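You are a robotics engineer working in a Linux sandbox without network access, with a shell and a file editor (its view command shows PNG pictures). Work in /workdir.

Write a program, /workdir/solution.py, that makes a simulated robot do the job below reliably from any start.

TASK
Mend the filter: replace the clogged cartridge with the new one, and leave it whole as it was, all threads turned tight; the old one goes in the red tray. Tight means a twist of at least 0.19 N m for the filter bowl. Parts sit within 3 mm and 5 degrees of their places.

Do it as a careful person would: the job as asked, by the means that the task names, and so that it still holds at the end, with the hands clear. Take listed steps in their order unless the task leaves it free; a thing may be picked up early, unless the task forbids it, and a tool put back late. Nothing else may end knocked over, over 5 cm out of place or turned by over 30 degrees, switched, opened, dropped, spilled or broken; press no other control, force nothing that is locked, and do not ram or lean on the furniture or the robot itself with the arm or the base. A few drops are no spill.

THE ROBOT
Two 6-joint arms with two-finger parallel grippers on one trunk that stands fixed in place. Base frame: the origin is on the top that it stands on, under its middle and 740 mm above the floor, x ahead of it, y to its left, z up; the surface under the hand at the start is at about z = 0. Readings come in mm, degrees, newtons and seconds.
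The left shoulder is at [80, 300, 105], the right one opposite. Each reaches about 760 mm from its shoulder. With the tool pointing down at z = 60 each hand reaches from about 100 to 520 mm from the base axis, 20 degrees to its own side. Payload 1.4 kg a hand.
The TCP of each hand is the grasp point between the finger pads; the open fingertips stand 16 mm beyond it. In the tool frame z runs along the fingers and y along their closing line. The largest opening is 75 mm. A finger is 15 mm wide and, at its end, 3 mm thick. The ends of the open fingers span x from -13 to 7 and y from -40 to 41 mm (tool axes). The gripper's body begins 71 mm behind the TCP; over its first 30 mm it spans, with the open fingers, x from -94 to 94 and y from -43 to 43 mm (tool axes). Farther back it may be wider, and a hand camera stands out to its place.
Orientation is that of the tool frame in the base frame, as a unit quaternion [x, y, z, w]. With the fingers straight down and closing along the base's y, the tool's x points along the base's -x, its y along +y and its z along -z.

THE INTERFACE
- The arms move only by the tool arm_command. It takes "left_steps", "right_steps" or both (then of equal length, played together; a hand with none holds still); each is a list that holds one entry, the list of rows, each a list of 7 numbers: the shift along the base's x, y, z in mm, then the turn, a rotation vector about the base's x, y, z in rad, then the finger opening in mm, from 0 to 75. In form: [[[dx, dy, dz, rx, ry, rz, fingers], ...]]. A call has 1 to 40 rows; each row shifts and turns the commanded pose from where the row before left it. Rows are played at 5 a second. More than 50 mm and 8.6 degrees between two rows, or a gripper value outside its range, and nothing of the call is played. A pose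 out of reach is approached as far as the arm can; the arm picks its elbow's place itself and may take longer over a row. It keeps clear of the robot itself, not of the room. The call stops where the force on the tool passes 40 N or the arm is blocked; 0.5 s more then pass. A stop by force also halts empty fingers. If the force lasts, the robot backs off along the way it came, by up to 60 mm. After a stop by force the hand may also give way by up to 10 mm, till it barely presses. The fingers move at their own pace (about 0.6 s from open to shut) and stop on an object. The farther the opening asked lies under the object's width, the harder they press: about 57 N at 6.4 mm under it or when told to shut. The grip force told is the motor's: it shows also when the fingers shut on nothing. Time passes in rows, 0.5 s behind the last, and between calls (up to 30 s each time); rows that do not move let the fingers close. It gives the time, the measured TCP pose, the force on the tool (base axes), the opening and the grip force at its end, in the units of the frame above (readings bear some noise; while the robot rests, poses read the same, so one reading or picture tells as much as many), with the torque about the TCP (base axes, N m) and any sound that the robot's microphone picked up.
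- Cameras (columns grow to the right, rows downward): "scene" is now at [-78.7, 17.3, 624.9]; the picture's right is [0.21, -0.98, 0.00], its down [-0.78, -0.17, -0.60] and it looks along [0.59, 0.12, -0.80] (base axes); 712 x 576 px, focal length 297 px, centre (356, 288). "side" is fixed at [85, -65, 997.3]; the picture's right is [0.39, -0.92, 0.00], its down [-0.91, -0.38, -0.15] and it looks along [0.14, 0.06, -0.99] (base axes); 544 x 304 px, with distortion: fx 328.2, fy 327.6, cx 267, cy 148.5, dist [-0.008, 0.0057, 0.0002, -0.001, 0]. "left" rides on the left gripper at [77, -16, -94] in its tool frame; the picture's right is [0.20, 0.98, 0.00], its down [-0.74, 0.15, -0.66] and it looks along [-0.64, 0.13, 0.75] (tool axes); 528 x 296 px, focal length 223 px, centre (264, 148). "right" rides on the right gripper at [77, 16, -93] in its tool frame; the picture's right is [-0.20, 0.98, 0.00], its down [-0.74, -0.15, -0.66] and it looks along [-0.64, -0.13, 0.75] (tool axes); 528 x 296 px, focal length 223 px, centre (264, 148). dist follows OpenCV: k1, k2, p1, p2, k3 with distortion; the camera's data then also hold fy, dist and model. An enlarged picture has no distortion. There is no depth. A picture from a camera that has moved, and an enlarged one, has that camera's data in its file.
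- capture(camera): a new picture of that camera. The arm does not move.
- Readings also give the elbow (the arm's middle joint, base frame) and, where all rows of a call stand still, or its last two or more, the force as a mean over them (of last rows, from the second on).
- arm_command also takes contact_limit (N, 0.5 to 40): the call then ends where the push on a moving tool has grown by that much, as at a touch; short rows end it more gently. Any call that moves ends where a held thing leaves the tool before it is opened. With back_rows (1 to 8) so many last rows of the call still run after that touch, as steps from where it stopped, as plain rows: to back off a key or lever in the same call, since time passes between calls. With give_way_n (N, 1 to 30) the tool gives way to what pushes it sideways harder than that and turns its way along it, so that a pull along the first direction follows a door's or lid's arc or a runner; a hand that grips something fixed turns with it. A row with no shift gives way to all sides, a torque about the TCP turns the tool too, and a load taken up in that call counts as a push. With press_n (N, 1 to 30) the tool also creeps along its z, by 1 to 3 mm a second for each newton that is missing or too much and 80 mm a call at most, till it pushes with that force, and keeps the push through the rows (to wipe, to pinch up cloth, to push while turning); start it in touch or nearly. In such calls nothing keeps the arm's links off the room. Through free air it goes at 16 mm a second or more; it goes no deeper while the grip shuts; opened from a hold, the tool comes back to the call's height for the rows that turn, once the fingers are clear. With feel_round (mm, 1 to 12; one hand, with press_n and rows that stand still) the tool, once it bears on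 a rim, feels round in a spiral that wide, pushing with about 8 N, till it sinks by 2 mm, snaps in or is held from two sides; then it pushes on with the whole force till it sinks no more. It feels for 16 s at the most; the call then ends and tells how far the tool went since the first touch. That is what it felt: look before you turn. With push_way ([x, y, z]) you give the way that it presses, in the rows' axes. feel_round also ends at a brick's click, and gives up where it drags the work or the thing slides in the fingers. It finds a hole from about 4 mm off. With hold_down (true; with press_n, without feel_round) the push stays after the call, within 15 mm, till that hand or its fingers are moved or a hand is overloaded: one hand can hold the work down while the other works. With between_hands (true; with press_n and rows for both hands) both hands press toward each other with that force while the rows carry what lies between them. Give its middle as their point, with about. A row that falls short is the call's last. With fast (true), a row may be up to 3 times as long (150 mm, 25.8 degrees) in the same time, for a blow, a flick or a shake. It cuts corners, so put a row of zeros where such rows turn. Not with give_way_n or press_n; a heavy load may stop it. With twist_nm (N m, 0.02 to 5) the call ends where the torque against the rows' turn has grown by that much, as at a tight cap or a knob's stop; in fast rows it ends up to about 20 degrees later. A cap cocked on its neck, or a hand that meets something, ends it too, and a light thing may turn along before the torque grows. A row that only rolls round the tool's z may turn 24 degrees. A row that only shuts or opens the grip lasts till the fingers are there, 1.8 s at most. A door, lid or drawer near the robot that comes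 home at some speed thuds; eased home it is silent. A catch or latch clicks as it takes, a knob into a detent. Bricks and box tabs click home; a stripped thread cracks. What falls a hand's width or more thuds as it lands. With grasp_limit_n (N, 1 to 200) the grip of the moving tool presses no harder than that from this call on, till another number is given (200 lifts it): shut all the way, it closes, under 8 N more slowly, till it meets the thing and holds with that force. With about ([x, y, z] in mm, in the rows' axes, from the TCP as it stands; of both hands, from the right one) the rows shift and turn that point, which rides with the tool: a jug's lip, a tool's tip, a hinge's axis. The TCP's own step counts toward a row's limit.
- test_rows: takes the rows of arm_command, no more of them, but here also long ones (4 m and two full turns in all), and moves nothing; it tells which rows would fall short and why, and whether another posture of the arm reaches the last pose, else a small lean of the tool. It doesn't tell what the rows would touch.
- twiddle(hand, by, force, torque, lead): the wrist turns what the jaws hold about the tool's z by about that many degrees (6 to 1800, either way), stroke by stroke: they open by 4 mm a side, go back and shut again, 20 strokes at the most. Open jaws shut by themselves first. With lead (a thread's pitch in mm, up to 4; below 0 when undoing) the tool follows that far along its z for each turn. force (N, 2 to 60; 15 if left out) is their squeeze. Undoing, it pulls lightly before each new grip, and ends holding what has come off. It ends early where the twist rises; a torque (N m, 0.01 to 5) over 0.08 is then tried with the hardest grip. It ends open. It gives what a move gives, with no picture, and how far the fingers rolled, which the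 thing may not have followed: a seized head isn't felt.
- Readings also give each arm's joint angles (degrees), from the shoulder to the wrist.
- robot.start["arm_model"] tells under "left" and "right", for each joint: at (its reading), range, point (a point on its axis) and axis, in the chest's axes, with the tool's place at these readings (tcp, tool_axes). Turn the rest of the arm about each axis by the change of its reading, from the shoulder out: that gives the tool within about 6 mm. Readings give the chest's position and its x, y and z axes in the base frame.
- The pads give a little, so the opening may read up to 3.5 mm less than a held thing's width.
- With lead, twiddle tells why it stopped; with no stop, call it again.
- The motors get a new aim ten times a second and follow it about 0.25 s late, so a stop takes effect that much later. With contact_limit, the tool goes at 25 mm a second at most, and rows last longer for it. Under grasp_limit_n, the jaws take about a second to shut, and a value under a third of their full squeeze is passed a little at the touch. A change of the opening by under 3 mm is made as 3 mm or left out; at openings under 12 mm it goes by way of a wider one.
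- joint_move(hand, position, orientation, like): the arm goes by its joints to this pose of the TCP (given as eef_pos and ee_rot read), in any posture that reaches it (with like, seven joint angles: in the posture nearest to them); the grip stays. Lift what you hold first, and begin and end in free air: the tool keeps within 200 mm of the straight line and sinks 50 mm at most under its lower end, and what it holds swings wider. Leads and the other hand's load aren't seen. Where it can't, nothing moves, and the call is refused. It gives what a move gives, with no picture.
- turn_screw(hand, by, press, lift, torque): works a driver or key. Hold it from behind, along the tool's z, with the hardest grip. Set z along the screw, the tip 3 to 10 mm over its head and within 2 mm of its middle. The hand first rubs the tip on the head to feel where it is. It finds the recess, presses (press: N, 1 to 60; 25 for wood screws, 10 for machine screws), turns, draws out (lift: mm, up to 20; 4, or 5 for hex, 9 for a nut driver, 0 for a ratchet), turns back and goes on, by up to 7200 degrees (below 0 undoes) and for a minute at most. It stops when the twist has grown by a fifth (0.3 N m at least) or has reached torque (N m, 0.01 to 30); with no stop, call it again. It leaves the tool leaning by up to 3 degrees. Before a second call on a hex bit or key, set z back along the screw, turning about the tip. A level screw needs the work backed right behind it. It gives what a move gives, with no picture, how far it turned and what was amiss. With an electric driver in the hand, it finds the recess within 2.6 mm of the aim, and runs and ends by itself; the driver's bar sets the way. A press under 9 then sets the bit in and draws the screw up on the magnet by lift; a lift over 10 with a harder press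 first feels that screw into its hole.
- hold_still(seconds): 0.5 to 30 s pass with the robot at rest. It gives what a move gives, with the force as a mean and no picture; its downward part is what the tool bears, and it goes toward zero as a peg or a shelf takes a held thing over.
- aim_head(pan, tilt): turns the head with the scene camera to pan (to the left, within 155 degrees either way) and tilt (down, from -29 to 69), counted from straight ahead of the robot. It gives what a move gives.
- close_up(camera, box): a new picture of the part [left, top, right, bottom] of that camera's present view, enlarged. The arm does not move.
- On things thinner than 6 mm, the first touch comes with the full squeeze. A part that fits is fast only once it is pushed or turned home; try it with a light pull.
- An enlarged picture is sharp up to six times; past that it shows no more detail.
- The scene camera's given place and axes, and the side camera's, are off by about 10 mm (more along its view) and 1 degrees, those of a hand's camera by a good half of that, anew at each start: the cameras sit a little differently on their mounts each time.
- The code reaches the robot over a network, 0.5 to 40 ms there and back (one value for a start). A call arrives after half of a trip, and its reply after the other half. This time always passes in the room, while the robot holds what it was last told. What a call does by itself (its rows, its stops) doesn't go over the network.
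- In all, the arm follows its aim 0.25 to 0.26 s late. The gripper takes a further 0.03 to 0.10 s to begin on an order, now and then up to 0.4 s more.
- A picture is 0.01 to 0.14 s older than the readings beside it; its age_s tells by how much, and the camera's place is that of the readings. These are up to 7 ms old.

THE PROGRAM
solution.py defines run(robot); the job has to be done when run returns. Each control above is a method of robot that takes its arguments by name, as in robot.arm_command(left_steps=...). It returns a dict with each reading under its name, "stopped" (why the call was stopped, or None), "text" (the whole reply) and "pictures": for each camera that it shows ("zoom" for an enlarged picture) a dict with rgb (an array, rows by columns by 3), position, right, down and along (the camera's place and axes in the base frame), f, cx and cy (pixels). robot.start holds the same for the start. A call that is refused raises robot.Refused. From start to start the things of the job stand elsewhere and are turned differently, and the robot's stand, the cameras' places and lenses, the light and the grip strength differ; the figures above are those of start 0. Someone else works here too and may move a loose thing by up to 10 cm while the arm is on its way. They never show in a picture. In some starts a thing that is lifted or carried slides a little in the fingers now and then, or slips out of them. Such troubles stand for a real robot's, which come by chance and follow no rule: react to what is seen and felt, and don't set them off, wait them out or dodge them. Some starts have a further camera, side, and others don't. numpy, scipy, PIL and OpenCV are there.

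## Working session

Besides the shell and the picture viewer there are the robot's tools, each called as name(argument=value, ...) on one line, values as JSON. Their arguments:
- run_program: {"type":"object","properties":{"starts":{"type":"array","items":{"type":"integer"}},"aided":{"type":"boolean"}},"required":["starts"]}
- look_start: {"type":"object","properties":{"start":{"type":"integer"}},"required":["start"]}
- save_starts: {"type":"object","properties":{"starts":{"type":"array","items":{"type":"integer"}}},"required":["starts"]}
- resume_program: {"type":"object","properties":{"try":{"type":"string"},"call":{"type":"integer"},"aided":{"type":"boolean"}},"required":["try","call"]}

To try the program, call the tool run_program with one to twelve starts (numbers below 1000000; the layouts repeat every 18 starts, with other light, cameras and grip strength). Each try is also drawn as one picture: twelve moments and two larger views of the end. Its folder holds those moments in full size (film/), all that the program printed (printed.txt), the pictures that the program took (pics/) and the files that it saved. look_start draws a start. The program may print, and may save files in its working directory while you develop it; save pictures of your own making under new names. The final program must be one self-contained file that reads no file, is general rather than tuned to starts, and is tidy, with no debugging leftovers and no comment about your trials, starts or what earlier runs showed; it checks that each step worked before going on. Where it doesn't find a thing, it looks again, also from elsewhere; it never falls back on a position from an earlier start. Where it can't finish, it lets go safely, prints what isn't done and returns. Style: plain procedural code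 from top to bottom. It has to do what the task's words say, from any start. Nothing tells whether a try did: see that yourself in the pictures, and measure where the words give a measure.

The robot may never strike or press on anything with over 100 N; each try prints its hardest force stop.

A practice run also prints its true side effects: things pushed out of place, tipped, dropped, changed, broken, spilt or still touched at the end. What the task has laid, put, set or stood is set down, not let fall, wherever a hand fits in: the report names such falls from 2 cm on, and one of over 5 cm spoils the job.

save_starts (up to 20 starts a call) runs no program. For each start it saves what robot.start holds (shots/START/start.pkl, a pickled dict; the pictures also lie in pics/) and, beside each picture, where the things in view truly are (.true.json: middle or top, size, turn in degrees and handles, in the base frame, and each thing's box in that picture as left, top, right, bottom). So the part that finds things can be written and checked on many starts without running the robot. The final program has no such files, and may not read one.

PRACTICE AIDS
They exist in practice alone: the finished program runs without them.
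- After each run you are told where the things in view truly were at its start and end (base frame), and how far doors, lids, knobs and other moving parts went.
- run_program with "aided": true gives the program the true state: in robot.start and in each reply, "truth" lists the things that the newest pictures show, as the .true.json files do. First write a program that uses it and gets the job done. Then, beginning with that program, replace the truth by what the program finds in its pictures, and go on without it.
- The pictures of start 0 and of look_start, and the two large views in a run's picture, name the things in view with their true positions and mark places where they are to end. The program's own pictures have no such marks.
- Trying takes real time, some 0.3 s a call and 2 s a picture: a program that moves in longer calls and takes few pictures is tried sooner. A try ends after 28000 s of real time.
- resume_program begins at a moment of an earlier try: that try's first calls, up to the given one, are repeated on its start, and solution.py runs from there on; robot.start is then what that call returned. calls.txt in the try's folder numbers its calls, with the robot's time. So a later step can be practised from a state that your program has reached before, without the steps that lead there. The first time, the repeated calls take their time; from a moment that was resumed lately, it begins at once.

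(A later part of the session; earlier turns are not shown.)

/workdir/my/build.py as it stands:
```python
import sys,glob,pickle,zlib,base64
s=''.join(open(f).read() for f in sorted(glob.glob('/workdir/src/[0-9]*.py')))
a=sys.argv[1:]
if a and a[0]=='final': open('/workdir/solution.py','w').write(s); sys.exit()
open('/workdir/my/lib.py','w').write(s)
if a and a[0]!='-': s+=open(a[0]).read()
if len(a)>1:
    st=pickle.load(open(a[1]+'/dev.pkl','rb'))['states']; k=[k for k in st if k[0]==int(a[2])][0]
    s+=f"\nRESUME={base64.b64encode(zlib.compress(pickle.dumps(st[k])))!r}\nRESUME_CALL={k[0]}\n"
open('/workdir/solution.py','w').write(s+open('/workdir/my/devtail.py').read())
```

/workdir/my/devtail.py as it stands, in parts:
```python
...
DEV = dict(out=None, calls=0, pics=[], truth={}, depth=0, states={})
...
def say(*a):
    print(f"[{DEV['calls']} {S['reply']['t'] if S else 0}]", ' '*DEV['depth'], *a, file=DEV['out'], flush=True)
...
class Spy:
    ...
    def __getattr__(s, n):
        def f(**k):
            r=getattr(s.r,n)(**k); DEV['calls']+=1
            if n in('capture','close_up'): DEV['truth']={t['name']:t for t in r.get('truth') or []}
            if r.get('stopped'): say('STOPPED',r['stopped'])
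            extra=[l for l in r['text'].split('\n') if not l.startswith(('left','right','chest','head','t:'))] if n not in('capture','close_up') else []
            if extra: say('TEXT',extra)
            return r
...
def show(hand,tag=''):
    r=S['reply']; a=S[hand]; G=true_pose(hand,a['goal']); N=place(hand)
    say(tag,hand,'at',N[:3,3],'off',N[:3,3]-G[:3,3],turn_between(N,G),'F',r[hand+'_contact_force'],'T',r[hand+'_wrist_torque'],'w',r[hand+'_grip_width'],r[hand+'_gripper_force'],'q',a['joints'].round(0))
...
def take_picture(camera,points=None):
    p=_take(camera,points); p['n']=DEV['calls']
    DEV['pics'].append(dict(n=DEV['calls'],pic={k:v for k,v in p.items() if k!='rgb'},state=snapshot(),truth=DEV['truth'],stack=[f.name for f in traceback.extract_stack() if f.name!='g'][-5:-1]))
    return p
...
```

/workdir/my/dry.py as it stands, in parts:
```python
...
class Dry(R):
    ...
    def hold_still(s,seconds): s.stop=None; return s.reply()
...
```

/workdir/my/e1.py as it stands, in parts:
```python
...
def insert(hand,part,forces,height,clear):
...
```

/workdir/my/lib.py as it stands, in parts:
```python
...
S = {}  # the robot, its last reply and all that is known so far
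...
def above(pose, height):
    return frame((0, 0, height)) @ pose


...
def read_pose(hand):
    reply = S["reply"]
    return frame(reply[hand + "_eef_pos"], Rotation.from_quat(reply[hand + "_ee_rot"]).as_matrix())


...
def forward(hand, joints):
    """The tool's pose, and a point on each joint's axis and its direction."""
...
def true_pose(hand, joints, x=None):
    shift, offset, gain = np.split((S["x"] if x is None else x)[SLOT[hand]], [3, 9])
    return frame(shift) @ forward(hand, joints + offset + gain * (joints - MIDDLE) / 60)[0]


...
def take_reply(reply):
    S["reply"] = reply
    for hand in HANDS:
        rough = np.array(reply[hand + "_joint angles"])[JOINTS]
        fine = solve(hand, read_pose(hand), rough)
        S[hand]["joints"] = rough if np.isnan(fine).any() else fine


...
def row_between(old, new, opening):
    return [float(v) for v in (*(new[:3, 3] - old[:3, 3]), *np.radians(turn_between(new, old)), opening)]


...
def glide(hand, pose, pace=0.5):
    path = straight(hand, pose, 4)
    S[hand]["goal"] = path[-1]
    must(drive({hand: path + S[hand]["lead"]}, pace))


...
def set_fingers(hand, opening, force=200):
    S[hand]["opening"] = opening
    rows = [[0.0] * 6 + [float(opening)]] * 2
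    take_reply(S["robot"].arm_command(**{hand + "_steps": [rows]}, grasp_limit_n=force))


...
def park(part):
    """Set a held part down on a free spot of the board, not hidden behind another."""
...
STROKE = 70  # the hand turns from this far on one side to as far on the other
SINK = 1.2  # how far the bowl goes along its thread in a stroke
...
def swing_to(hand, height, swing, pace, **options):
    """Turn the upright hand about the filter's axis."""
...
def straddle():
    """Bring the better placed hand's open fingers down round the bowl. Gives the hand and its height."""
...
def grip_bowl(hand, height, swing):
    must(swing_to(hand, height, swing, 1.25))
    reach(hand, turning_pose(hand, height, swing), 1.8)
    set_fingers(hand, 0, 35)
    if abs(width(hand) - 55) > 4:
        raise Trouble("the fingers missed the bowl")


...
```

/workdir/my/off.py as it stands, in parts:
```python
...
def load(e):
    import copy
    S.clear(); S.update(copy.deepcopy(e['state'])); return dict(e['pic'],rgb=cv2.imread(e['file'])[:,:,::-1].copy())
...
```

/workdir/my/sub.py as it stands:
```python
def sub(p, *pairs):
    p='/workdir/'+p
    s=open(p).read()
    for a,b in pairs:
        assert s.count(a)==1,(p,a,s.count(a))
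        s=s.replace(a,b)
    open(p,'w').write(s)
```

```bash
cd /workdir && for s in 8 11; do echo "== $s"; grep -n -m1 -B7 "TROUBLE" runs/019_start$s/log.txt | cut -c1-330; done; grep -m1 -B5 "TROUBLE out of reach" runs/019_start10/log.txt | cut -c1-330;  grep -m1 -B5 "TROUBLE out of reach" runs/019_start4/log.txt | cut -c1-330
```

```text
== 8
165-[188 273.1]  > fit_part new 56
166-[188 273.1]   > pick new 30
167-[188 273.1]    > rest left
168-[190 276.8]    set_fingers(1) right at [ 280.9 -358.   236.8] off [-1.3  1.2 -3.1] [-0.2  0.2  1.3] F [-0.3, 0.5, 0.0] T [0.02, -0.02, 0.01] w 58.0 0.2 q [-16. -16.  93.  77.  87.  -6.]
169-[192 279.1]    observe 192 right ['head', 'board'] share 0.91 [-0.3 -1.  -0.5] [-0.2 -0.1 -0.1]
170-[193 279.1]    observe 193 right ['new'] share 0.94 [ 0.1 -0.2 -0.5] [ 0.  -0.1  0. ] new: est [ -84.2 -176.    47.3] tilt 0.4 ERR [-2.2 -1.   0.3] true tilt 0
171-[194 280.0]    reach(1) right at [ 157.9 -226.4  105.5] off [-0.7 -0.2 -1.7] [-0.3  0.3  0.5] F [-0.3, 0.4, 0.1] T [-0.08, 0.02, -0.05] w 58.0 0.0 q [ 37. -33. 131.  70.  87.  -5.]
172:[195 280.8]    TROUBLE out of reach
== 11
135-[148 230.2]   > park cap
136-[148 230.2]    > set_down cap board
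137-[148 230.2]     > rest left
138-[151 239.6]     observe 151 right ['head', 'board'] share 0.92 [-0.   0.2  0.9] [ 0.1 -0.2  0.1]
139-[152 239.6]     observe 152 right ['cap'] share 0.99 [-0. -0.  0.] [-0.  0.  0.] cap: est [ -58.2 -269.3   49.7] tilt 2.0 ERR [-0.2  0.7 -1.3] true tilt 2
140-[152 239.6]     observe 152 right ['cap'] share 0.99 [-0. -0.  0.] [ 0. -0.  0.] cap: est [ -58.3 -269.3   49.9] tilt 2.3 ERR [-0.3  0.7 -1.1] true tilt 2
141-[153 240.9]     reach(1) right at [ 233.8 -276.3   44.5] off [-1.1 -0.   2.7] [-0.2  0.4  0.6] F [0.1, 0.5, 0.0] T [-0.02, 0.02, -0.02] w 38.6 49.7 q [  8. -22. 139.  48.  88.   2.]
142:[154 241.7]     TROUBLE out of reach
[195 319.9]   observe 195 right ['bowl'] share 0.75 [-0. -0.  0.] [ 0.  0. -0.] bowl: est [ -1.2  -1.1 185.1] tilt 0.5 ERR [-0.2 -2.1 -0.9] true tilt 2
[195 319.9]   observe 195 right ['bowl'] share 0.75 [-0. -0.  0.] [ 0.  0. -0.] bowl: est [ -1.2  -1.1 185.1] tilt 0.5 ERR [-0.2 -2.1 -0.9] true tilt 2
[195 319.9]   > park bowl
[195 319.9]    > set_down bowl board
[195 319.9]     > rest left
[196 323.6]     TROUBLE out of reach
[131 235.5]  > take_stock
[132 236.9]   set_fingers(1) right at [254.2  -5.6  95.2] off [-3.3 -7.3  0.7] [-1.9  0.6  0.1] F [-1.2, 0.0, -0.7] T [0.02, -0.01, 0.02] w 75.0 0.1 q [ 58.  20.  88.  67.  89. -32.]
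[133 238.8]   > search tray
[133 238.8]    > rest left
[133 238.8]    > rest right
[134 239.5]     TROUBLE out of reach
```

```bash
cd /workdir && sed -n '108,114p' runs/019_start2/calls.txt | cut -c1-250; grep -n "bowl: est\|> unscrew\|STOPPED" runs/019_start2/log.txt | cut -c1-190 | head -12; for s in 2 4 6 13 10 0 1 5 7 8 9 11; do echo -n "$s: "; awk '/> unscrew/{f=1} f&&/set_fingers.*w 5[0-9]/{printf "%s%s ", $1, ""} f&&/(> pick|STOPPED)/{print $0; exit}' runs/019_start$s/log.txt | cut -c1-150; done; for s in 3 5 15; do echo -n "old $s: "; awk '/> unscrew/{f=1} f&&/set_fingers.*w 5[0-9]/{printf "%s%s ", $1, ""} f&&/(> pick|STOPPED)/{print $0; exit}' runs/018_start$s/log.txt | cut -c1-150; done
```

```text
108 204.7 s arm_command
109 208.8 s arm_command
110 209.6 s arm_command
111 211.2 s arm_command
112 215.0 s arm_command
113 216.5 s arm_command
114 218.2 s arm_command
38:[27 32.6]   > unscrew
42:[31 36.8]    observe 31 right ['bowl'] share 0.66 [-0.1 -0.1  0.1] [ 0. -0. -0.] bowl: est [ 0.8  0.3 96. ] tilt 0.6 ERR [ 0.8  0.3 -2. ] true tilt 0
43:[31 36.8]    observe 31 right ['bowl'] share 0.63 [-0.  -0.1  0.3] [ 0.  0. -0.] bowl: est [ 0.5  0.3 96.7] tilt 0.6 ERR [ 0.5  0.3 -1.3] true tilt 0
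44:[31 36.8]    observe 31 right ['bowl'] share 0.46 [-0.1 -0.1 -0. ] [-0. -0.  0.] bowl: est [  1.1   0.5 110. ] tilt 0.4 ERR [ 1.1  0.5 12. ] true tilt 0
87:[112 211.2]    STOPPED stopped in row 12 (right hand): the held thing left the tool; the commanded pose is now the measured one
100:[117 221.4]   > unscrew
104:[121 225.6]    observe 121 right ['bowl'] share 0.63 [-0.1 -0.1 -0.2] [-0. -0.  0.] bowl: est [  1.4   0.3 104.4] tilt 0.7 ERR [ 1.4  0.3 -2.6] true tilt 0
105:[121 225.6]    observe 121 right ['bowl'] share 0.64 [-0.1 -0.1  0. ] [-0.  0. -0.] bowl: est [  1.3   0.2 104.7] tilt 0.7 ERR [ 1.3  0.2 -2.3] true tilt 0
106:[121 225.6]    observe 121 right ['bowl'] share 0.64 [-0.1 -0.2  0.2] [-0.  0. -0.] bowl: est [  1.3   0.1 105. ] tilt 0.8 ERR [ 1.3  0.1 -2. ] true tilt 0
113:[133 236.9]    STOPPED stopped in row 23 (right hand): the held thing left the tool; the commanded pose is now the measured one
126:[138 249.1]   > unscrew
130:[142 253.2]    observe 142 right ['bowl'] share 0.62 [-0.   0.  -0.2] [-0.  0.  0.] bowl: est [  1.    0.3 103.9] tilt 0.6 ERR [ 1.   0.3 -3.1] true tilt 0
2: [40 [46 [51 [56 [61 [67 [72 [77 [82 [89 [96 [104 [111 [112 211.2]    STOPPED stopped in row 12 (right hand): the held thing left the tool; the command
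4: [40 [46 [51 [56 [61 [66 [71 [76 [81 [88 [89 171.1]    STOPPED stopped in row 16 (right hand): the held thing left the tool; the commanded pose is now 
6: [40 [46 [51 [56 [61 [66 [72 [77 [82 [89 [90 174.0]    STOPPED stopped in row 16 (right hand): the held thing left the tool; the commanded pose is now 
13: [48 [54 [59 [64 [69 [74 [79 [85 [90 [97 [104 [111 [118 [119 220.0]    STOPPED stopped in row 16 (right hand): the held thing left the tool; the comman
10: [40 [46 [51 [56 [61 [66 [71 [76 [81 [88 [89 172.6]    STOPPED stopped in row 16 (right hand): the held thing left the tool; the commanded pose is now 
0: [40 [46 [51 [56 [61 [69 [75 [80 [86 [94 173.8]   > pick bowl 80
1: [41 [47 [52 [57 [62 [67 [72 [77 [82 [90 170.4]   > pick bowl 80
5: [40 [46 [51 [56 [61 [67 [73 [78 [83 [91 [99 186.0]   > pick bowl 80
7: [42 [48 [53 [58 [63 [68 [74 [79 [84 [91 [99 185.2]   > pick bowl 80
8: [40 [46 [52 [57 [62 [67 [73 [78 [84 [91 [99 186.2]   > pick bowl 80
9: [41 [47 [53 [58 [63 [68 [73 [78 [84 [92 173.2]   > pick bowl 80
11: [41 [47 [52 [57 [62 [67 [72 [78 [83 [91 170.8]   > pick bowl 80
old 3: [48 [54 [59 [64 [69 [74 [79 [85 [90 [97 [105 189.8]   > pick bowl 80
old 5: [42 [48 [53 [58 [63 [68 [74 [79 [84 [92 172.3]   > pick bowl 80
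old 15: [40 [46 [51 [56 [62 [67 [72 [77 [82 [90 168.0]   > pick bowl 80
```

```bash
cd /workdir && python3 - <<'E'
import sys; sys.path.insert(0,'my')
from sub import sub
sub('my/devtail.py',("if not l.startswith(('left','right','chest','head','t:'))]","if not l.startswith(('left_','right_','chest','head','t:')) or 'reach' in l]"))
E
cat > my/e20.py <<'E'


def tell(hand,tag):
    take_picture(hand); t=DEV['truth'].get('filter bowl',{}); show(hand,tag); say('   truth',t.get('centre'),t.get('yaw'),t.get('tilt'))
def resumed():
    hand,height=straddle()
    grip_bowl(hand,height,-STROKE); tell(hand,'gripped')
    for a in range(-50,71,20):
        swing_to(hand,height+SINK*(a+70)/140,a,0.5); tell(hand,f'swing {a}')
    pose=true_pose(hand,S[hand]['goal'])
    for h in (8,14,0):
        glide(hand,above(pose,h)); tell(hand,f'lift {h}')
    set_fingers(hand,75)
    for k in range(2):
        grip_bowl(hand,height,-STROKE); tell(hand,'gripped')
        swing_to(hand,height+SINK*(1-k),STROKE,1.0); tell(hand,'stroke')
        take_reply(S['robot'].hold_still(seconds=1)); tell(hand,'still')
        set_fingers(hand,75)
E
python3 my/build.py my/e20.py runs/019_start2 117
```

```text
(no output)
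```

resume_program(try="019_start2", call=117, aided=true)

```text
start 2: the program ran to its end; ended at 285 s after 61 calls; force stops 0; side effects: none; picture: runs/020_start2/film.png
truly, at the start (base frame, mm): new cartridge middle [328.0, -241.0, 47.0], turned -56.0 degrees; centring cap middle [300.0, -50.0, 126.0], turned -90.0 degrees; filter bowl middle [300.0, -50.0, 98.0], turned -90.0 degrees; clogged cartridge middle [300.0, -50.0, 91.0], turned -90.0 degrees; scrap tray top [310.0, 155.0, 16.0], turned -90.0 degrees; yellow t-shirt middle [526.0, 406.0, 35.0], its own corners (two of the hem, then the upper outer ends) [[622.0, 420.0, 2.0], [535.0, 440.0, 2.0], [450.0, 473.0, 1.0], [565.0, 319.0, 1.0]], the middle of its top edge [440.0, 356.0, 9.0], 22% lying open; red tray middle [310.0, 155.0, 27.0], turned -90.0 degrees; teal t-shirt middle [439.0, -458.0, 29.0], its own corners (two of the hem, then the upper outer ends) [[493.0, -442.0, 1.0], [481.0, -505.0, 1.0], [447.0, -558.0, 2.0], [394.0, -442.0, 1.0]], the middle of its top edge [444.0, -512.0, 27.0], 21% lying open; filter parts board middle [345.0, -50.0, 12.0], turned -90.0 degrees; filter head middle [300.0, -50.0, 42.0], turned -90.0 degrees; filter leaflet middle [608.0, -49.0, 133.0], turned -85.0 degrees
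truly, at the end (base frame, mm): new cartridge middle [340.0, -243.0, 47.0], turned -51.0 degrees; centring cap middle [296.0, -55.0, 126.0], turned -85.0 degrees; filter bowl middle [297.0, -55.0, 107.0], turned 130.0 degrees; clogged cartridge middle [296.0, -55.0, 91.0], turned -85.0 degrees; scrap tray top [290.0, 152.0, 16.0], turned -85.0 degrees; filter head middle [297.0, -55.0, 42.0], turned -85.0 degrees; filter parts board middle [342.0, -51.0, 12.0], turned -85.0 degrees; red tray middle [290.0, 152.0, 27.0], turned -85.0 degrees; filter leaflet middle [608.0, -49.0, 133.0], turned -85.0 degrees; yellow t-shirt middle [526.0, 406.0, 35.0], its own corners (two of the hem, then the upper outer ends) [[622.0, 420.0, 2.0], [535.0, 440.0, 2.0], [450.0, 473.0, 1.0], [565.0, 319.0, 1.0]], the middle of its top edge [440.0, 356.0, 9.0], 22% lying open
```

```bash
cd /workdir && grep -v "observe\|reach(\|set_fingers(\|rest" runs/020_start2/log.txt | cut -c1-205 | sed 's/ q \[.*//'; grep "bowl: est" runs/019_start2/log.txt | head -0; python3 - <<'E'
import pickle
d=pickle.load(open('runs/019_start2/dev.pkl','rb'))
for e in d['pics'][:22]:
    T=e['truth']
    if 'filter bowl' in T: print(e['n'],T['filter bowl']['centre'],T['filter bowl']['yaw'],T.get('filter parts board',{}).get('yaw'),end=' | ')
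E
```

```text
[118 221.4]  TEXT ["right joints allow a turn about the tool's z of: [130.0, -120.0]"]
[119 222.4]  TEXT ["right joints allow a turn about the tool's z of: [120.0, -120.0]"]
[122 225.4]  TEXT ["right joints allow a turn about the tool's z of: [120.0, -120.0]"]
[123 226.7]  TEXT ["right joints allow a turn about the tool's z of: [120.0, -120.0]"]
[124 227.4]  TEXT ["right joints allow a turn about the tool's z of: [120.0, -120.0]"]
[125 228.1]  TEXT ["right joints allow a turn about the tool's z of: [120.0, -120.0]"]
[126 229.2]  TEXT ["right joints allow a turn about the tool's z of: [120.0, -120.0]"]
[127 230.4]  TEXT ["right joints allow a turn about the tool's z of: [120.0, -120.0]"]
[129 231.1]  TEXT ["right joints allow a turn about the tool's z of: [50.0, -190.0]"]
[130 233.5]  TEXT ["right joints allow a turn about the tool's z of: [50.0, -190.0]"]
[131 234.2]  TEXT ["right joints allow a turn about the tool's z of: [50.0, -190.0]"]
[132 234.9]  TEXT ["right joints allow a turn about the tool's z of: [50.0, -190.0]"]
[133 236.4]  gripped right at [303.6 -54.3  94.9] off [-0.4 -0.5 -1.1] [ 0.5  0.3 -0.4] F [-1.7, -1.3, 0.0] T [0.09, -0.07, -0.04] w 55.0 34.5
[133 236.4]     truth [300.0, -51.0, 107.0] 135.0 0
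[134 236.4]  TEXT ["right joints allow a turn about the tool's z of: [70.0, -170.0]"]
[135 238.3]  swing -50 right at [305.9 -53.8  95.2] off [ 1.9 -0.1 -0.9] [-0.2  0.6 -5.5] F [0.7, -2.0, -0.2] T [0.27, -0.1, -0.77] w 54.2 30.3
[135 238.3]     truth [300.0, -51.0, 107.0] 136.0 0
[136 238.3]  TEXT ["right joints allow a turn about the tool's z of: [90.0, -150.0]"]
[137 240.4]  swing -30 right at [313.6 -52.1  95.5] off [ 9.6  1.6 -0.8] [ 0.2 -1.7 -4.6] F [-2.2, -1.8, 0.3] T [0.01, -0.14, -0.63] w 53.2 35.5
[137 240.4]     truth [300.0, -51.0, 107.0] 136.0 0
[138 240.4]  TEXT ["right joints allow a turn about the tool's z of: [110.0, -130.0]"]
[139 242.3]  swing -10 right at [329.7 -35.3  97.1] off [25.8 18.4  0.6] [ 3.8 -6.2 -1.3] F [6.1, 4.2, 0.9] T [-0.2, 0.3, -0.03] w 24.2 5.3
[139 242.3]     truth [298.0, -51.0, 107.0] 136.0 1
[140 242.3]  STOPPED stopped in row 1 (right hand): the held thing left the tool; the commanded pose is now the measured one
[140 242.3]  TEXT ["right joints allow a turn about the tool's z of: [110.0, -130.0]", 'stopped in row 1 (right hand): the held thing left the tool; the commanded pose is now the measured one']
[141 244.1]  swing 10 right at [340.1 -25.7  96.9] off [0. 0. 0.] [0. 0. 0.] F [0.4, 0.0, -0.1] T [0.06, -0.04, 0.0] w 0.0 45.3
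[141 244.1]     truth [300.0, -51.0, 107.0] 133.0 0
[142 244.1]  TEXT ["right joints allow a turn about the tool's z of: [150.0, -90.0]"]
[143 247.7]  swing 30 right at [331.9 -20.6  99.7] off [27.9 33.1  2.9] [ 7.1 -8.   0.4] F [8.3, 7.8, 2.2] T [-0.45, 0.38, -0.11] w 0.0 45.4
[143 247.7]     truth [298.0, -51.0, 107.0] 136.0 1
[144 247.7]  TEXT ["right joints allow a turn about the tool's z of: [170.0, -70.0]"]
[145 249.6]  swing 50 right at [331.1 -13.  100.9] off [27.2 40.7  3.9] [ 8.5 -8.5  0.9] F [6.8, 10.1, 1.3] T [-0.53, 0.32, -0.18] w 0.0 45.3
[145 249.6]     truth [298.0, -51.0, 107.0] 135.0 1
[146 249.6]  TEXT ["right joints allow a turn about the tool's z of: [190.0, -50.0]"]
[147 251.5]  swing 70 right at [327.9  -5.6 102.5] off [23.9 48.2  5.3] [ 9.6 -8.5  2.5] F [4.9, 8.8, -0.8] T [-0.4, 0.21, -0.15] w 0.0 45.2
[147 251.5]     truth [299.0, -51.0, 107.0] 136.0 0
[148 251.5]  TEXT ["right joints allow a turn about the tool's z of: [190.0, -50.0]"]
[149 252.2]  lift 8 right at [325.6  -8.6 105.8] off [21.6 45.1  0.6] [ 8.8 -7.9  2.4] F [3.9, 6.9, -1.8] T [-0.38, 0.14, -0.1] w 0.0 45.3
[149 252.2]     truth [299.0, -52.0, 108.0] 135.0 1
[150 252.2]  TEXT ["right joints allow a turn about the tool's z of: [190.0, -50.0]"]
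[151 252.9]  lift 14 right at [323.2 -11.3 110. ] off [19.2 42.4 -1.2] [ 8.2 -7.5  2.4] F [4.6, 8.8, -1.3] T [-0.33, 0.09, -0.08] w 0.0 44.8
[151 252.9]     truth [299.0, -53.0, 108.0] 135.0 1
[152 252.9]  TEXT ["right joints allow a turn about the tool's z of: [190.0, -50.0]"]
[153 253.8]  lift 0 right at [323.9  -7.3 108.3] off [19.9 46.4 11.1] [ 9.9 -8.2  2.5] F [6.0, 11.3, 4.0] T [-0.47, 0.24, -0.09] w 0.0 45.4
[153 253.8]     truth [299.0, -51.0, 107.0] 135.0 0
[154 253.8]  TEXT ["right joints allow a turn about the tool's z of: [190.0, -50.0]"]
[155 255.1]  TEXT ["right joints allow a turn about the tool's z of: [50.0, -190.0]"]
[156 259.2]  TEXT ["right joints allow a turn about the tool's z of: [50.0, -190.0]"]
[157 259.9]  TEXT ["right joints allow a turn about the tool's z of: [50.0, -190.0]"]
[158 260.6]  TEXT ["right joints allow a turn about the tool's z of: [50.0, -190.0]"]
[159 261.3]  TEXT ["right joints allow a turn about the tool's z of: [50.0, -190.0]"]
[160 262.1]  TEXT ["right joints allow a turn about the tool's z of: [50.0, -190.0]"]
[161 262.8]  TEXT ["right joints allow a turn about the tool's z of: [50.0, -190.0]"]
[162 264.3]  gripped right at [301.8 -55.4  94. ] off [-2.1 -1.7 -2. ] [-0.5  0.6  0.1] F [-1.4, -1.2, 0.1] T [0.36, -0.21, 0.01] w 55.2 34.8
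[162 264.3]     truth [298.0, -52.0, 107.0] 135.0 0
[163 264.3]  STOPPED stopped in row 14 (right hand): the held thing left the tool; the commanded pose is now the measured one
[163 264.3]  TEXT ["right joints allow a turn about the tool's z of: [130.0, -110.0]", 'stopped in row 14 (right hand): the held thing left the tool; the commanded pose is now the measured one']
[164 267.6]  stroke right at [328.7 -27.4  94.8] off [0. 0. 0.] [0. 0. 0.] F [0.4, 0.2, -1.1] T [-0.01, -0.06, -0.01] w 10.0 0.1
[164 267.6]     truth [298.0, -52.0, 107.0] 136.0 0
[166 269.1]  still right at [331.1 -27.7  95. ] off [ 2.4 -0.3  0.2] [ 0.1 -0.5 -0. ] F [0.3, 1.0, 0.2] T [-0.05, 0.01, -0.01] w 0.0 45.3
[166 269.1]     truth [298.0, -52.0, 107.0] 136.0 0
[167 269.1]  TEXT ["right joints allow a turn about the tool's z of: [130.0, -110.0]"]
[168 270.4]  TEXT ["right joints allow a turn about the tool's z of: [50.0, -190.0]"]
[169 272.9]  TEXT ["right joints allow a turn about the tool's z of: [50.0, -190.0]"]
[170 273.6]  TEXT ["right joints allow a turn about the tool's z of: [50.0, -190.0]"]
[171 274.3]  TEXT ["right joints allow a turn about the tool's z of: [50.0, -190.0]"]
[172 275.0]  TEXT ["right joints allow a turn about the tool's z of: [50.0, -190.0]"]
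[173 276.7]  gripped right at [302.5 -55.4  94.7] off [-1.4 -1.7 -1.3] [-0.4  0.5 -0.1] F [0.2, 0.3, 1.7] T [-0.07, 0.1, 0.02] w 55.2 33.8
[173 276.7]     truth [298.0, -52.0, 107.0] 136.0 0
[174 276.7]  STOPPED stopped in row 19 (right hand): the held thing left the tool; the commanded pose is now the measured one
[174 276.7]  TEXT ["right joints allow a turn about the tool's z of: [160.0, -80.0]", 'stopped in row 19 (right hand): the held thing left the tool; the commanded pose is now the measured one']
[175 282.2]  stroke right at [306.7 -16.4  93.8] off [0. 0. 0.] [0. 0. 0.] F [-0.3, -0.4, -0.3] T [0.07, 0.03, -0.03] w 0.0 0.0
[175 282.2]     truth [297.0, -55.0, 107.0] 130.0 0
[177 283.7]  still right at [306.  -18.4  94. ] off [-0.7 -1.9  0.1] [-0.4  0.2  0. ] F [0.0, -0.1, -0.4] T [0.06, 0.01, 0.02] w 0.0 0.1
[177 283.7]     truth [297.0, -55.0, 107.0] 130.0 0
[178 283.7]  TEXT ["right joints allow a turn about the tool's z of: [160.0, -80.0]"]
[178 285.0]  real 116.26747751235962 cpu 1.721066331
1 [300.0, -50.0, 98.0] -90.0 -90.0 | 2 [300.0, -50.0, 98.0] -90.0 -90.0 | 5 [300.0, -50.0, 98.0] -90.0 -90.0 | 7 [300.0, -50.0, 98.0] -90.0 -90.0 | 9 [300.0, -50.0, 98.0] -90.0 -90.0 | 11 [300.0, -50.0, 98.0] -90.0 -90.0 | 13 [300.0, -50.0, 98.0] -90.0 -90.0 | 14 [300.0, -50.0, 98.0] -90.0 -90.0 | 17 [300.0, -50.0, 98.0] -90.0 -90.0 | 19 [300.0, -50.0, 98.0] -90.0 -90.0 | 21 [300.0, -50.0, 98.0] -90.0 -90.0 | 23 [300.0, -50.0, 98.0] -90.0 -90.0 | 25 [300.0, -50.0, 98.0] -90.0 -90.0 | 26 [300.0, -50.0, 98.0] -90.0 -90.0 | 27 [300.0, -50.0, 98.0] -90.0 -90.0 | 30 [300.0, -50.0, 98.0] -90.0 -90.0 | 31 [300.0, -50.0, 98.0] -90.0 -90.0 | 36 [300.0, -50.0, 98.0] -90.0 -90.0 | 116 [300.0, -51.0, 107.0] 135.0 -90.0 | 117 [300.0, -51.0, 107.0] 135.0 -90.0 | 120 [300.0, -51.0, 107.0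] 135.0 -90.0 | 121 [300.0, -51.0, 107.0] 135.0 -90.0 | 
```

```bash
cd /workdir && python3 - <<'E'
import sys; sys.path.insert(0,'my')
from sub import sub
sub('my/devtail.py',("if not l.startswith(('left_','right_','chest','head','t:')) or 'reach' in l]","if not l.startswith(('left_','right_','chest','head','t:')) and 'allow a turn' not in l or 'reach' in l]"))
E
cat > my/e20.py <<'E'


def tell(hand,tag):
    take_picture(hand); t=DEV['truth'].get('filter bowl',{}); h=DEV['truth'].get('filter head',{}); show(hand,f"{tag} {t.get('centre')} {t.get('yaw')} {t.get('tilt')} head {h.get('centre')}")
def resumed():
    hand,height=straddle()
    grip_bowl(hand,height,0); tell(hand,'gripped')
    pose=true_pose(hand,S[hand]['goal'])
    for h in (3,6,9,12,0):
        glide(hand,above(pose,h)); tell(hand,f'lift {h}')
    for a in (-10,-20,-30,-20,-10,0,5,10):
        swing_to(hand,height+2,a,0.5); tell(hand,f'swing {a}')
    for h in (5,8,12):
        swing_to(hand,height+h,10,0.5); tell(hand,f'lift {h}')
E
python3 my/build.py my/e20.py runs/019_start2 117
```

```text
(no output)
```

resume_program(try="019_start2", call=117, aided=true)

```text
start 2: the program ran to its end; ended at 249 s after 46 calls; force stops 0; side effects: filter bowl is still touched; picture: runs/021_start2/film.png
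truly, at the start (base frame, mm): new cartridge middle [328.0, -241.0, 47.0], turned -56.0 degrees; centring cap middle [300.0, -50.0, 126.0], turned -90.0 degrees; filter bowl middle [300.0, -50.0, 98.0], turned -90.0 degrees; clogged cartridge middle [300.0, -50.0, 91.0], turned -90.0 degrees; scrap tray top [310.0, 155.0, 16.0], turned -90.0 degrees; yellow t-shirt middle [526.0, 406.0, 35.0], its own corners (two of the hem, then the upper outer ends) [[622.0, 420.0, 2.0], [535.0, 440.0, 2.0], [450.0, 473.0, 1.0], [565.0, 319.0, 1.0]], the middle of its top edge [440.0, 356.0, 9.0], 22% lying open; red tray middle [310.0, 155.0, 27.0], turned -90.0 degrees; teal t-shirt middle [439.0, -458.0, 29.0], its own corners (two of the hem, then the upper outer ends) [[493.0, -442.0, 1.0], [481.0, -505.0, 1.0], [447.0, -558.0, 2.0], [394.0, -442.0, 1.0]], the middle of its top edge [444.0, -512.0, 27.0], 21% lying open; filter parts board middle [345.0, -50.0, 12.0], turned -90.0 degrees; filter head middle [300.0, -50.0, 42.0], turned -90.0 degrees; filter leaflet middle [608.0, -49.0, 133.0], turned -85.0 degrees
truly, at the end (base frame, mm): new cartridge middle [328.0, -241.0, 47.0], turned -56.0 degrees; centring cap middle [299.0, -50.0, 126.0], turned -90.0 degrees; filter bowl middle [300.0, -50.0, 116.0], turned 146.0 degrees; clogged cartridge middle [299.0, -50.0, 91.0], turned -90.0 degrees; scrap tray top [310.0, 155.0, 16.0], turned -90.0 degrees; filter head middle [300.0, -50.0, 42.0], turned -90.0 degrees; filter parts board middle [345.0, -50.0, 12.0], turned -90.0 degrees; red tray middle [310.0, 155.0, 27.0], turned -90.0 degrees; filter leaflet middle [608.0, -49.0, 133.0], turned -85.0 degrees; yellow t-shirt middle [526.0, 406.0, 35.0], its own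 corners (two of the hem, then the upper outer ends) [[622.0, 420.0, 2.0], [535.0, 440.0, 2.0], [450.0, 473.0, 1.0], [565.0, 319.0, 1.0]], the middle of its top edge [440.0, 356.0, 9.0], 22% lying open; teal t-shirt middle [439.0, -458.0, 29.0], its own corners (two of the hem, then the upper outer ends) [[493.0, -442.0, 1.0], [481.0, -505.0, 1.0], [447.0, -558.0, 2.0], [394.0, -442.0, 1.0]], the middle of its top edge [444.0, -512.0, 27.0], 21% lying open
```

```bash
cd /workdir && grep -v "observe\|reach(\|set_fingers(\|rest" runs/021_start2/log.txt | cut -c1-225 | sed 's/ q \[.*//; s/right at//'
```

```text
[131 233.6]  gripped [300.0, -51.0, 107.0] 135.0 0 head [300.0, -51.0, 42.0]  [304.2 -52.8  95.5] off [-0.1  1.  -0.5] [ 0.1 -0.4 -0.1] F [-0.5, -1.0, 0.4] T [0.0, -0.03, -0.02] w 55.2 34.5
[133 234.3]  lift 3 [300.0, -51.0, 107.0] 135.0 0 head [300.0, -51.0, 42.0]  [303.9 -53.6  95.7] off [-0.4  0.3 -3.3] [ 0.  -0.2 -0.1] F [-3.5, -2.0, -3.6] T [0.05, -0.14, -0.01] w 55.2 34.2
[135 235.1]  lift 6 [300.0, -51.0, 107.0] 135.0 0 head [300.0, -51.0, 42.0]  [303.9 -53.6  95.8] off [-0.4  0.3 -6.2] [-0.1  0.1 -0.1] F [-1.8, -1.0, -2.0] T [0.02, -0.03, 0.0] w 55.2 34.6
[137 235.8]  lift 9 [301.0, -50.0, 113.0] 135.0 0 head [300.0, -51.0, 42.0]  [304.8 -52.7 101.5] off [ 0.5  1.1 -3.5] [ 0.  -0.2 -0.1] F [-3.8, -3.0, -1.8] T [0.05, -0.05, -0.01] w 55.2 34.2
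[139 236.5]  lift 12 [301.0, -50.0, 116.0] 135.0 0 head [300.0, -51.0, 42.0]  [305.4 -52.9 104.8] off [ 1.1  0.9 -3.2] [ 0.  -0.2 -0.2] F [-1.2, -1.8, -1.7] T [0.02, 0.01, 0.0] w 55.2 35.0
[141 237.2]  lift 0 [300.0, -50.0, 107.0] 137.0 0 head [300.0, -50.0, 42.0]  [304.9 -53.4  95.6] off [ 0.6  0.5 -0.4] [ 0.1 -0.1 -0.1] F [2.6, 1.5, 2.1] T [0.06, -0.02, 0.01] w 55.2 34.3
[143 238.5]  swing -10 [300.0, -50.0, 107.0] 128.0 0 head [300.0, -50.0, 42.0]  [304.8 -53.7  95.4] off [ 0.4  0.1 -2.6] [-0.   0.2  0.6] F [0.0, 0.6, -2.1] T [0.11, -0.01, 0.02] w 55.0 33.7
[145 239.8]  swing -20 [300.0, -50.0, 106.0] 118.0 0 head [300.0, -50.0, 42.0]  [305.  -53.6  95.3] off [ 0.7  0.2 -2.8] [0.1 0.3 0.5] F [0.6, 0.9, -0.1] T [-0.26, -0.01, 0.08] w 55.0 34.4
[147 241.1]  swing -30 [300.0, -50.0, 106.0] 108.0 0 head [300.0, -50.0, 42.0]  [305.  -53.9  95.1] off [ 0.7 -0.1 -2.9] [0.1 0.4 0.6] F [-0.3, 1.3, -2.2] T [0.09, -0.11, 0.06] w 55.0 33.9
[149 242.4]  swing -20 [300.0, -50.0, 106.0] 116.0 0 head [300.0, -50.0, 42.0]  [304.6 -53.4  95.2] off [ 0.3  0.4 -2.8] [ 0.2  0.1 -0.9] F [-0.1, 1.6, 1.1] T [-0.33, -0.03, -0.05] w 55.0 34.4
[151 243.8]  swing -10 [300.0, -50.0, 107.0] 126.0 0 head [300.0, -50.0, 42.0]  [304.1 -53.1  95.3] off [-0.2  0.7 -2.7] [ 0.2  0.2 -1. ] F [-1.3, -1.5, -1.5] T [-0.01, -0.11, -0.06] w 55.0 34.2
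[153 245.1]  swing 0 [300.0, -51.0, 107.0] 136.0 0 head [300.0, -50.0, 42.0]  [304.  -52.8  95.5] off [-0.3  1.1 -2.5] [ 0.1  0.1 -0.8] F [0.8, 0.4, 0.5] T [0.0, 0.01, 0.01] w 55.0 34.3
[155 246.0]  swing 5 [300.0, -51.0, 107.0] 141.0 0 head [300.0, -50.0, 42.0]  [304.4 -54.   95.8] off [ 0.1 -0.2 -2.2] [ 0.1  0.3 -0.5] F [-3.1, -3.2, -2.9] T [-0.02, -0.01, -0.01] w 55.0 34.3
[157 246.9]  swing 10 [300.0, -50.0, 107.0] 146.0 0 head [300.0, -50.0, 42.0]  [304.3 -52.9  95.9] off [-0.   1.  -2.1] [-0.1  0.  -0.4] F [-0.7, -0.9, -0.3] T [0.04, 0.0, -0.05] w 55.0 34.4
[159 247.6]  lift 5 [300.0, -50.0, 109.0] 146.0 0 head [300.0, -50.0, 42.0]  [303.8 -52.7  98. ] off [-0.5  1.2 -3. ] [-0.1  0.1 -0.4] F [-1.2, -0.8, -0.9] T [0.05, -0.01, -0.02] w 55.0 34.1
[161 248.3]  lift 8 [301.0, -50.0, 112.0] 146.0 0 head [300.0, -50.0, 42.0]  [304.2 -52.5 100.9] off [-0.1  1.4 -3.1] [-0.1 -0.  -0.4] F [-0.1, -1.0, -1.4] T [0.01, -0.01, -0.02] w 55.0 34.1
[163 249.1]  lift 12 [300.0, -50.0, 116.0] 146.0 0 head [300.0, -50.0, 42.0]  [304.2 -52.5 105.1] off [-0.1  1.3 -2.9] [-0.1 -0.  -0.4] F [-0.8, -1.1, -1.3] T [0.03, 0.01, -0.04] w 55.0 34.6
[163 249.1]  real 54.70496368408203 cpu 1.297751225
```

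```bash
cd /workdir && cat > my/e21.py <<'E'


def resumed():
    try: park('cap')
    except Trouble: pass
    say(S['reply']['text'])
    hand='right'; q0=S[hand]['joints']
    def test(tag,pose):
        r=S['robot'].test_rows(right_steps=[[row_between(read_pose(hand),pose,0)]]); say(tag,[l for l in r['text'].split('\n') if not l.startswith(('left_','right_','chest','head','t:'))])
    for dq in ([0,0,0,0,0,0],[0,0,2,0,0,0],[0,0,5,0,0,0],[0,-8,5,0,0,0],[0,-16,5,0,0,0],[0,-16,10,0,0,0],[0,-16,-5,25,0,0]):
        test(str((q0+dq).round()),forward(hand,q0+dq)[0])
E
python3 my/build.py my/e21.py runs/019_start11 148; python3 - <<'E'
import pickle
print(list(pickle.load(open('/workdir/runs/019_start11/dev.pkl','rb'))['states'])[:30])
E
```

```text
[(0, 'survey'), (0, 'find_filter'), (2, 'rest'), (3, 'rest'), (4, 'calibrate'), (13, 'calibrate'), (23, 'search'), (25, 'search'), (27, 'remove_bowl'), (27, 'unscrew'), (91, 'pick'), (101, 'park'), (113, 'remove_cap'), (113, 'pick'), (124, 'pull_apart'), (148, 'park'), (154, 'take_stock'), (155, 'park'), (160, 'take_stock'), (161, 'park'), (165, 'take_stock'), (166, 'park'), (170, 'take_stock'), (171, 'park'), (176, 'take_stock'), (177, 'park'), (182, 'take_stock'), (183, 'park'), (188, 'take_stock'), (189, 'park')]
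```

resume_program(try="019_start11", call=148, aided=true)

```text
start 11: the program ran to its end; ended at 242 s after 13 calls; force stops 0; side effects: old cartridge is still touched; centring cap is still touched; picture: runs/022_start11/film.png
truly, at the start (base frame, mm): new cartridge middle [387.0, -163.0, 47.0], turned 82.0 degrees; centring cap middle [300.0, 0.0, 126.0], turned -90.0 degrees; filter bowl middle [300.0, 0.0, 98.0], turned -90.0 degrees; clogged cartridge middle [300.0, 0.0, 91.0], turned -90.0 degrees; scrap tray top [310.0, 205.0, 16.0], turned -90.0 degrees; teal t-shirt middle [439.0, -408.0, 29.0], its own corners (two of the hem, then the upper outer ends) [[493.0, -392.0, 1.0], [481.0, -455.0, 1.0], [447.0, -508.0, 2.0], [394.0, -392.0, 1.0]], the middle of its top edge [444.0, -462.0, 27.0], 21% lying open; red tray middle [310.0, 205.0, 27.0], turned -90.0 degrees; yellow t-shirt middle [526.0, 456.0, 35.0], its own corners (two of the hem, then the upper outer ends) [[622.0, 470.0, 2.0], [535.0, 490.0, 2.0], [450.0, 523.0, 1.0], [565.0, 369.0, 1.0]], the middle of its top edge [440.0, 406.0, 9.0], 22% lying open; filter parts board middle [345.0, 0.0, 12.0], turned -90.0 degrees; filter head middle [300.0, 0.0, 42.0], turned -90.0 degrees; filter leaflet middle [620.0, -7.0, 133.0], turned -92.0 degrees
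truly, at the end (base frame, mm): new cartridge middle [387.0, -163.0, 47.0], turned 82.0 degrees; centring cap middle [243.0, -270.0, 32.0], turned -133.0 degrees; filter bowl middle [332.0, -240.0, 53.0], turned 39.0 degrees; clogged cartridge middle [283.0, 360.0, 214.0], turned 167.0 degrees; scrap tray top [310.0, 205.0, 16.0], turned -90.0 degrees; teal t-shirt middle [439.0, -408.0, 29.0], its own corners (two of the hem, then the upper outer ends) [[493.0, -392.0, 1.0], [481.0, -455.0, 1.0], [447.0, -508.0, 2.0], [394.0, -392.0, 1.0]], the middle of its top edge [444.0, -462.0, 27.0], 21% lying open; red tray middle [310.0, 205.0, 27.0], turned -90.0 degrees; filter head middle [300.0, 0.0, 42.0], turned -90.0 degrees; filter parts board middle [345.0, 0.0, 12.0], turned -90.0 degrees; yellow t-shirt middle [526.0, 456.0, 35.0], its own corners (two of the hem, then the upper outer ends) [[622.0, 470.0, 2.0], [535.0, 490.0, 2.0], [450.0, 523.0, 1.0], [565.0, 369.0, 1.0]], the middle of its top edge [440.0, 406.0, 9.0], 22% lying open
```

```bash
cd /workdir && grep -v "observe\|set_fingers(\|rest\|^left" runs/022_start11/log.txt | grep -v "TEXT.*TEXT" | cut -c1-420
```

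```text
[148 230.2]  > park cap
[148 230.2]   > set_down cap board
[153 241.0]    reach(1) right at [ 234.3 -276.6   44.4] off [-0.7 -0.3  2.7] [-0.2  0.4  0.7] F [-0.9, 1.9, 0.0] T [-0.06, 0.04, -0.05] w 38.6 50.0 q [  8. -21. 139.  48.  88.   2.]
[154 241.0]    TEXT ["right hand out of reach, approached as far as the arm can: row 1 (row 1: the arm would meet the robot's body; short by 7.0 mm and 0.0 degrees)"]
[154 241.7]    TROUBLE out of reach
[154 241.7]   TROUBLE out of reach
[154 241.7]  t: 241.7
right_eef_pos: [239.4, -266.7, 44.6]
right_ee_rot: [-0.055, 0.991, 0.027, 0.119]
right_contact_force: [-0.4, 0.2, -0.6]
right_wrist_torque: [0.0, -0.01, 0.0]
right_grip_width: 38.6
right_gripper_force: 50.3
right_joint angles: [8.3, -21.6, 0.0, 139.6, 48.0, 88.1, 2.1]
right_elbow: [-15.8, -311.0, 350.9]
right hand out of reach, approached as far as the arm can: row 1 (row 1: the arm would meet the robot's body; short by 7.0 mm and 0.0 degrees)
right joints allow a turn about the tool's z of: [130.0, 0.0]
chest position: [-0.2, 0.0, 104.9]
chest axes: [[1.0, 0.0, 0.0], [0.0, 1.0, 0.0], [0.0, 0.0, 1.0]]
head pan, tilt: [15.2, 58.5]
[155 241.7]  TEXT ['every row is in reach']
[155 241.7]  [  8. -22. 140.  48.  88.   2.] ['every row is in reach']
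[156 241.7]  TEXT ["right hand would fall short: row 1 (row 1: the arm would meet the robot's body; short by 13.0 mm and 2.0 degrees; no clear posture reaches the last pose from here; it does with the tool turned by [-15.0, -2.0, -3.0] degrees about the base axes)"]
[156 241.7]  [  8. -22. 142.  48.  88.   2.] ["right hand would fall short: row 1 (row 1: the arm would meet the robot's body; short by 13.0 mm and 2.0 degrees; no clear posture reaches the last pose from here; it does with the tool turned by [-15.0, -2.0, -3.0] degrees about the base axes)"]
[157 241.7]  TEXT ["right hand would fall short: row 1 (row 1: the arm would meet the robot's body; short by 34.0 mm and 5.0 degrees; no clear posture reaches the last pose from here; it does with the tool turned by [-12.0, 9.0, -1.0] degrees about the base axes)"]
[157 241.7]  [  8. -22. 145.  48.  88.   2.] ["right hand would fall short: row 1 (row 1: the arm would meet the robot's body; short by 34.0 mm and 5.0 degrees; no clear posture reaches the last pose from here; it does with the tool turned by [-12.0, 9.0, -1.0] degrees about the base axes)"]
[158 241.7]  TEXT ["right hand would fall short: row 1 (row 1: the arm would meet the robot's body; short by 17.0 mm and 3.0 degrees; no clear posture reaches the last pose from here; it does with the tool turned by [-11.0, 9.0, -3.0] degrees about the base axes)"]
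[158 241.7]  [  8. -30. 145.  48.  88.   2.] ["right hand would fall short: row 1 (row 1: the arm would meet the robot's body; short by 17.0 mm and 3.0 degrees; no clear posture reaches the last pose from here; it does with the tool turned by [-11.0, 9.0, -3.0] degrees about the base axes)"]
[159 241.7]  TEXT ["right hand would fall short: row 1 (row 1: the arm would meet the robot's body; short by 22.0 mm and 12.0 degrees; no clear posture reaches the last pose from here; it does with the tool turned by [-11.0, 10.0, -4.0] degrees about the base axes)"]
[159 241.7]  [  8. -38. 145.  48.  88.   2.] ["right hand would fall short: row 1 (row 1: the arm would meet the robot's body; short by 22.0 mm and 12.0 degrees; no clear posture reaches the last pose from here; it does with the tool turned by [-11.0, 10.0, -4.0] degrees about the base axes)"]
[160 241.7]  TEXT ["right hand would fall short: row 1 (row 1: the arm would meet the robot's body; short by 34.0 mm and 6.0 degrees; no clear posture reaches the last pose from here; it does with the tool turned by [-28.0, -3.0, -10.0] degrees about the base axes)"]
[160 241.7]  [  8. -38. 150.  48.  88.   2.] ["right hand would fall short: row 1 (row 1: the arm would meet the robot's body; short by 34.0 mm and 6.0 degrees; no clear posture reaches the last pose from here; it does with the tool turned by [-28.0, -3.0, -10.0] degrees about the base axes)"]
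[161 241.7]  TEXT ["right hand would fall short: row 1 (row 1: the arm would meet the robot's body; short by 94.0 mm and 4.0 degrees; no clear posture reaches the last pose from here; it does with the tool turned by [-15.0, -2.0, -3.0] degrees about the base axes)"]
[161 241.7]  [  8. -38. 135.  73.  88.   2.] ["right hand would fall short: row 1 (row 1: the arm would meet the robot's body; short by 94.0 mm and 4.0 degrees; no clear posture reaches the last pose from here; it does with the tool turned by [-15.0, -2.0, -3.0] degrees about the base axes)"]
[161 241.7]  real 26.142234086990356 cpu 1.035908515
```

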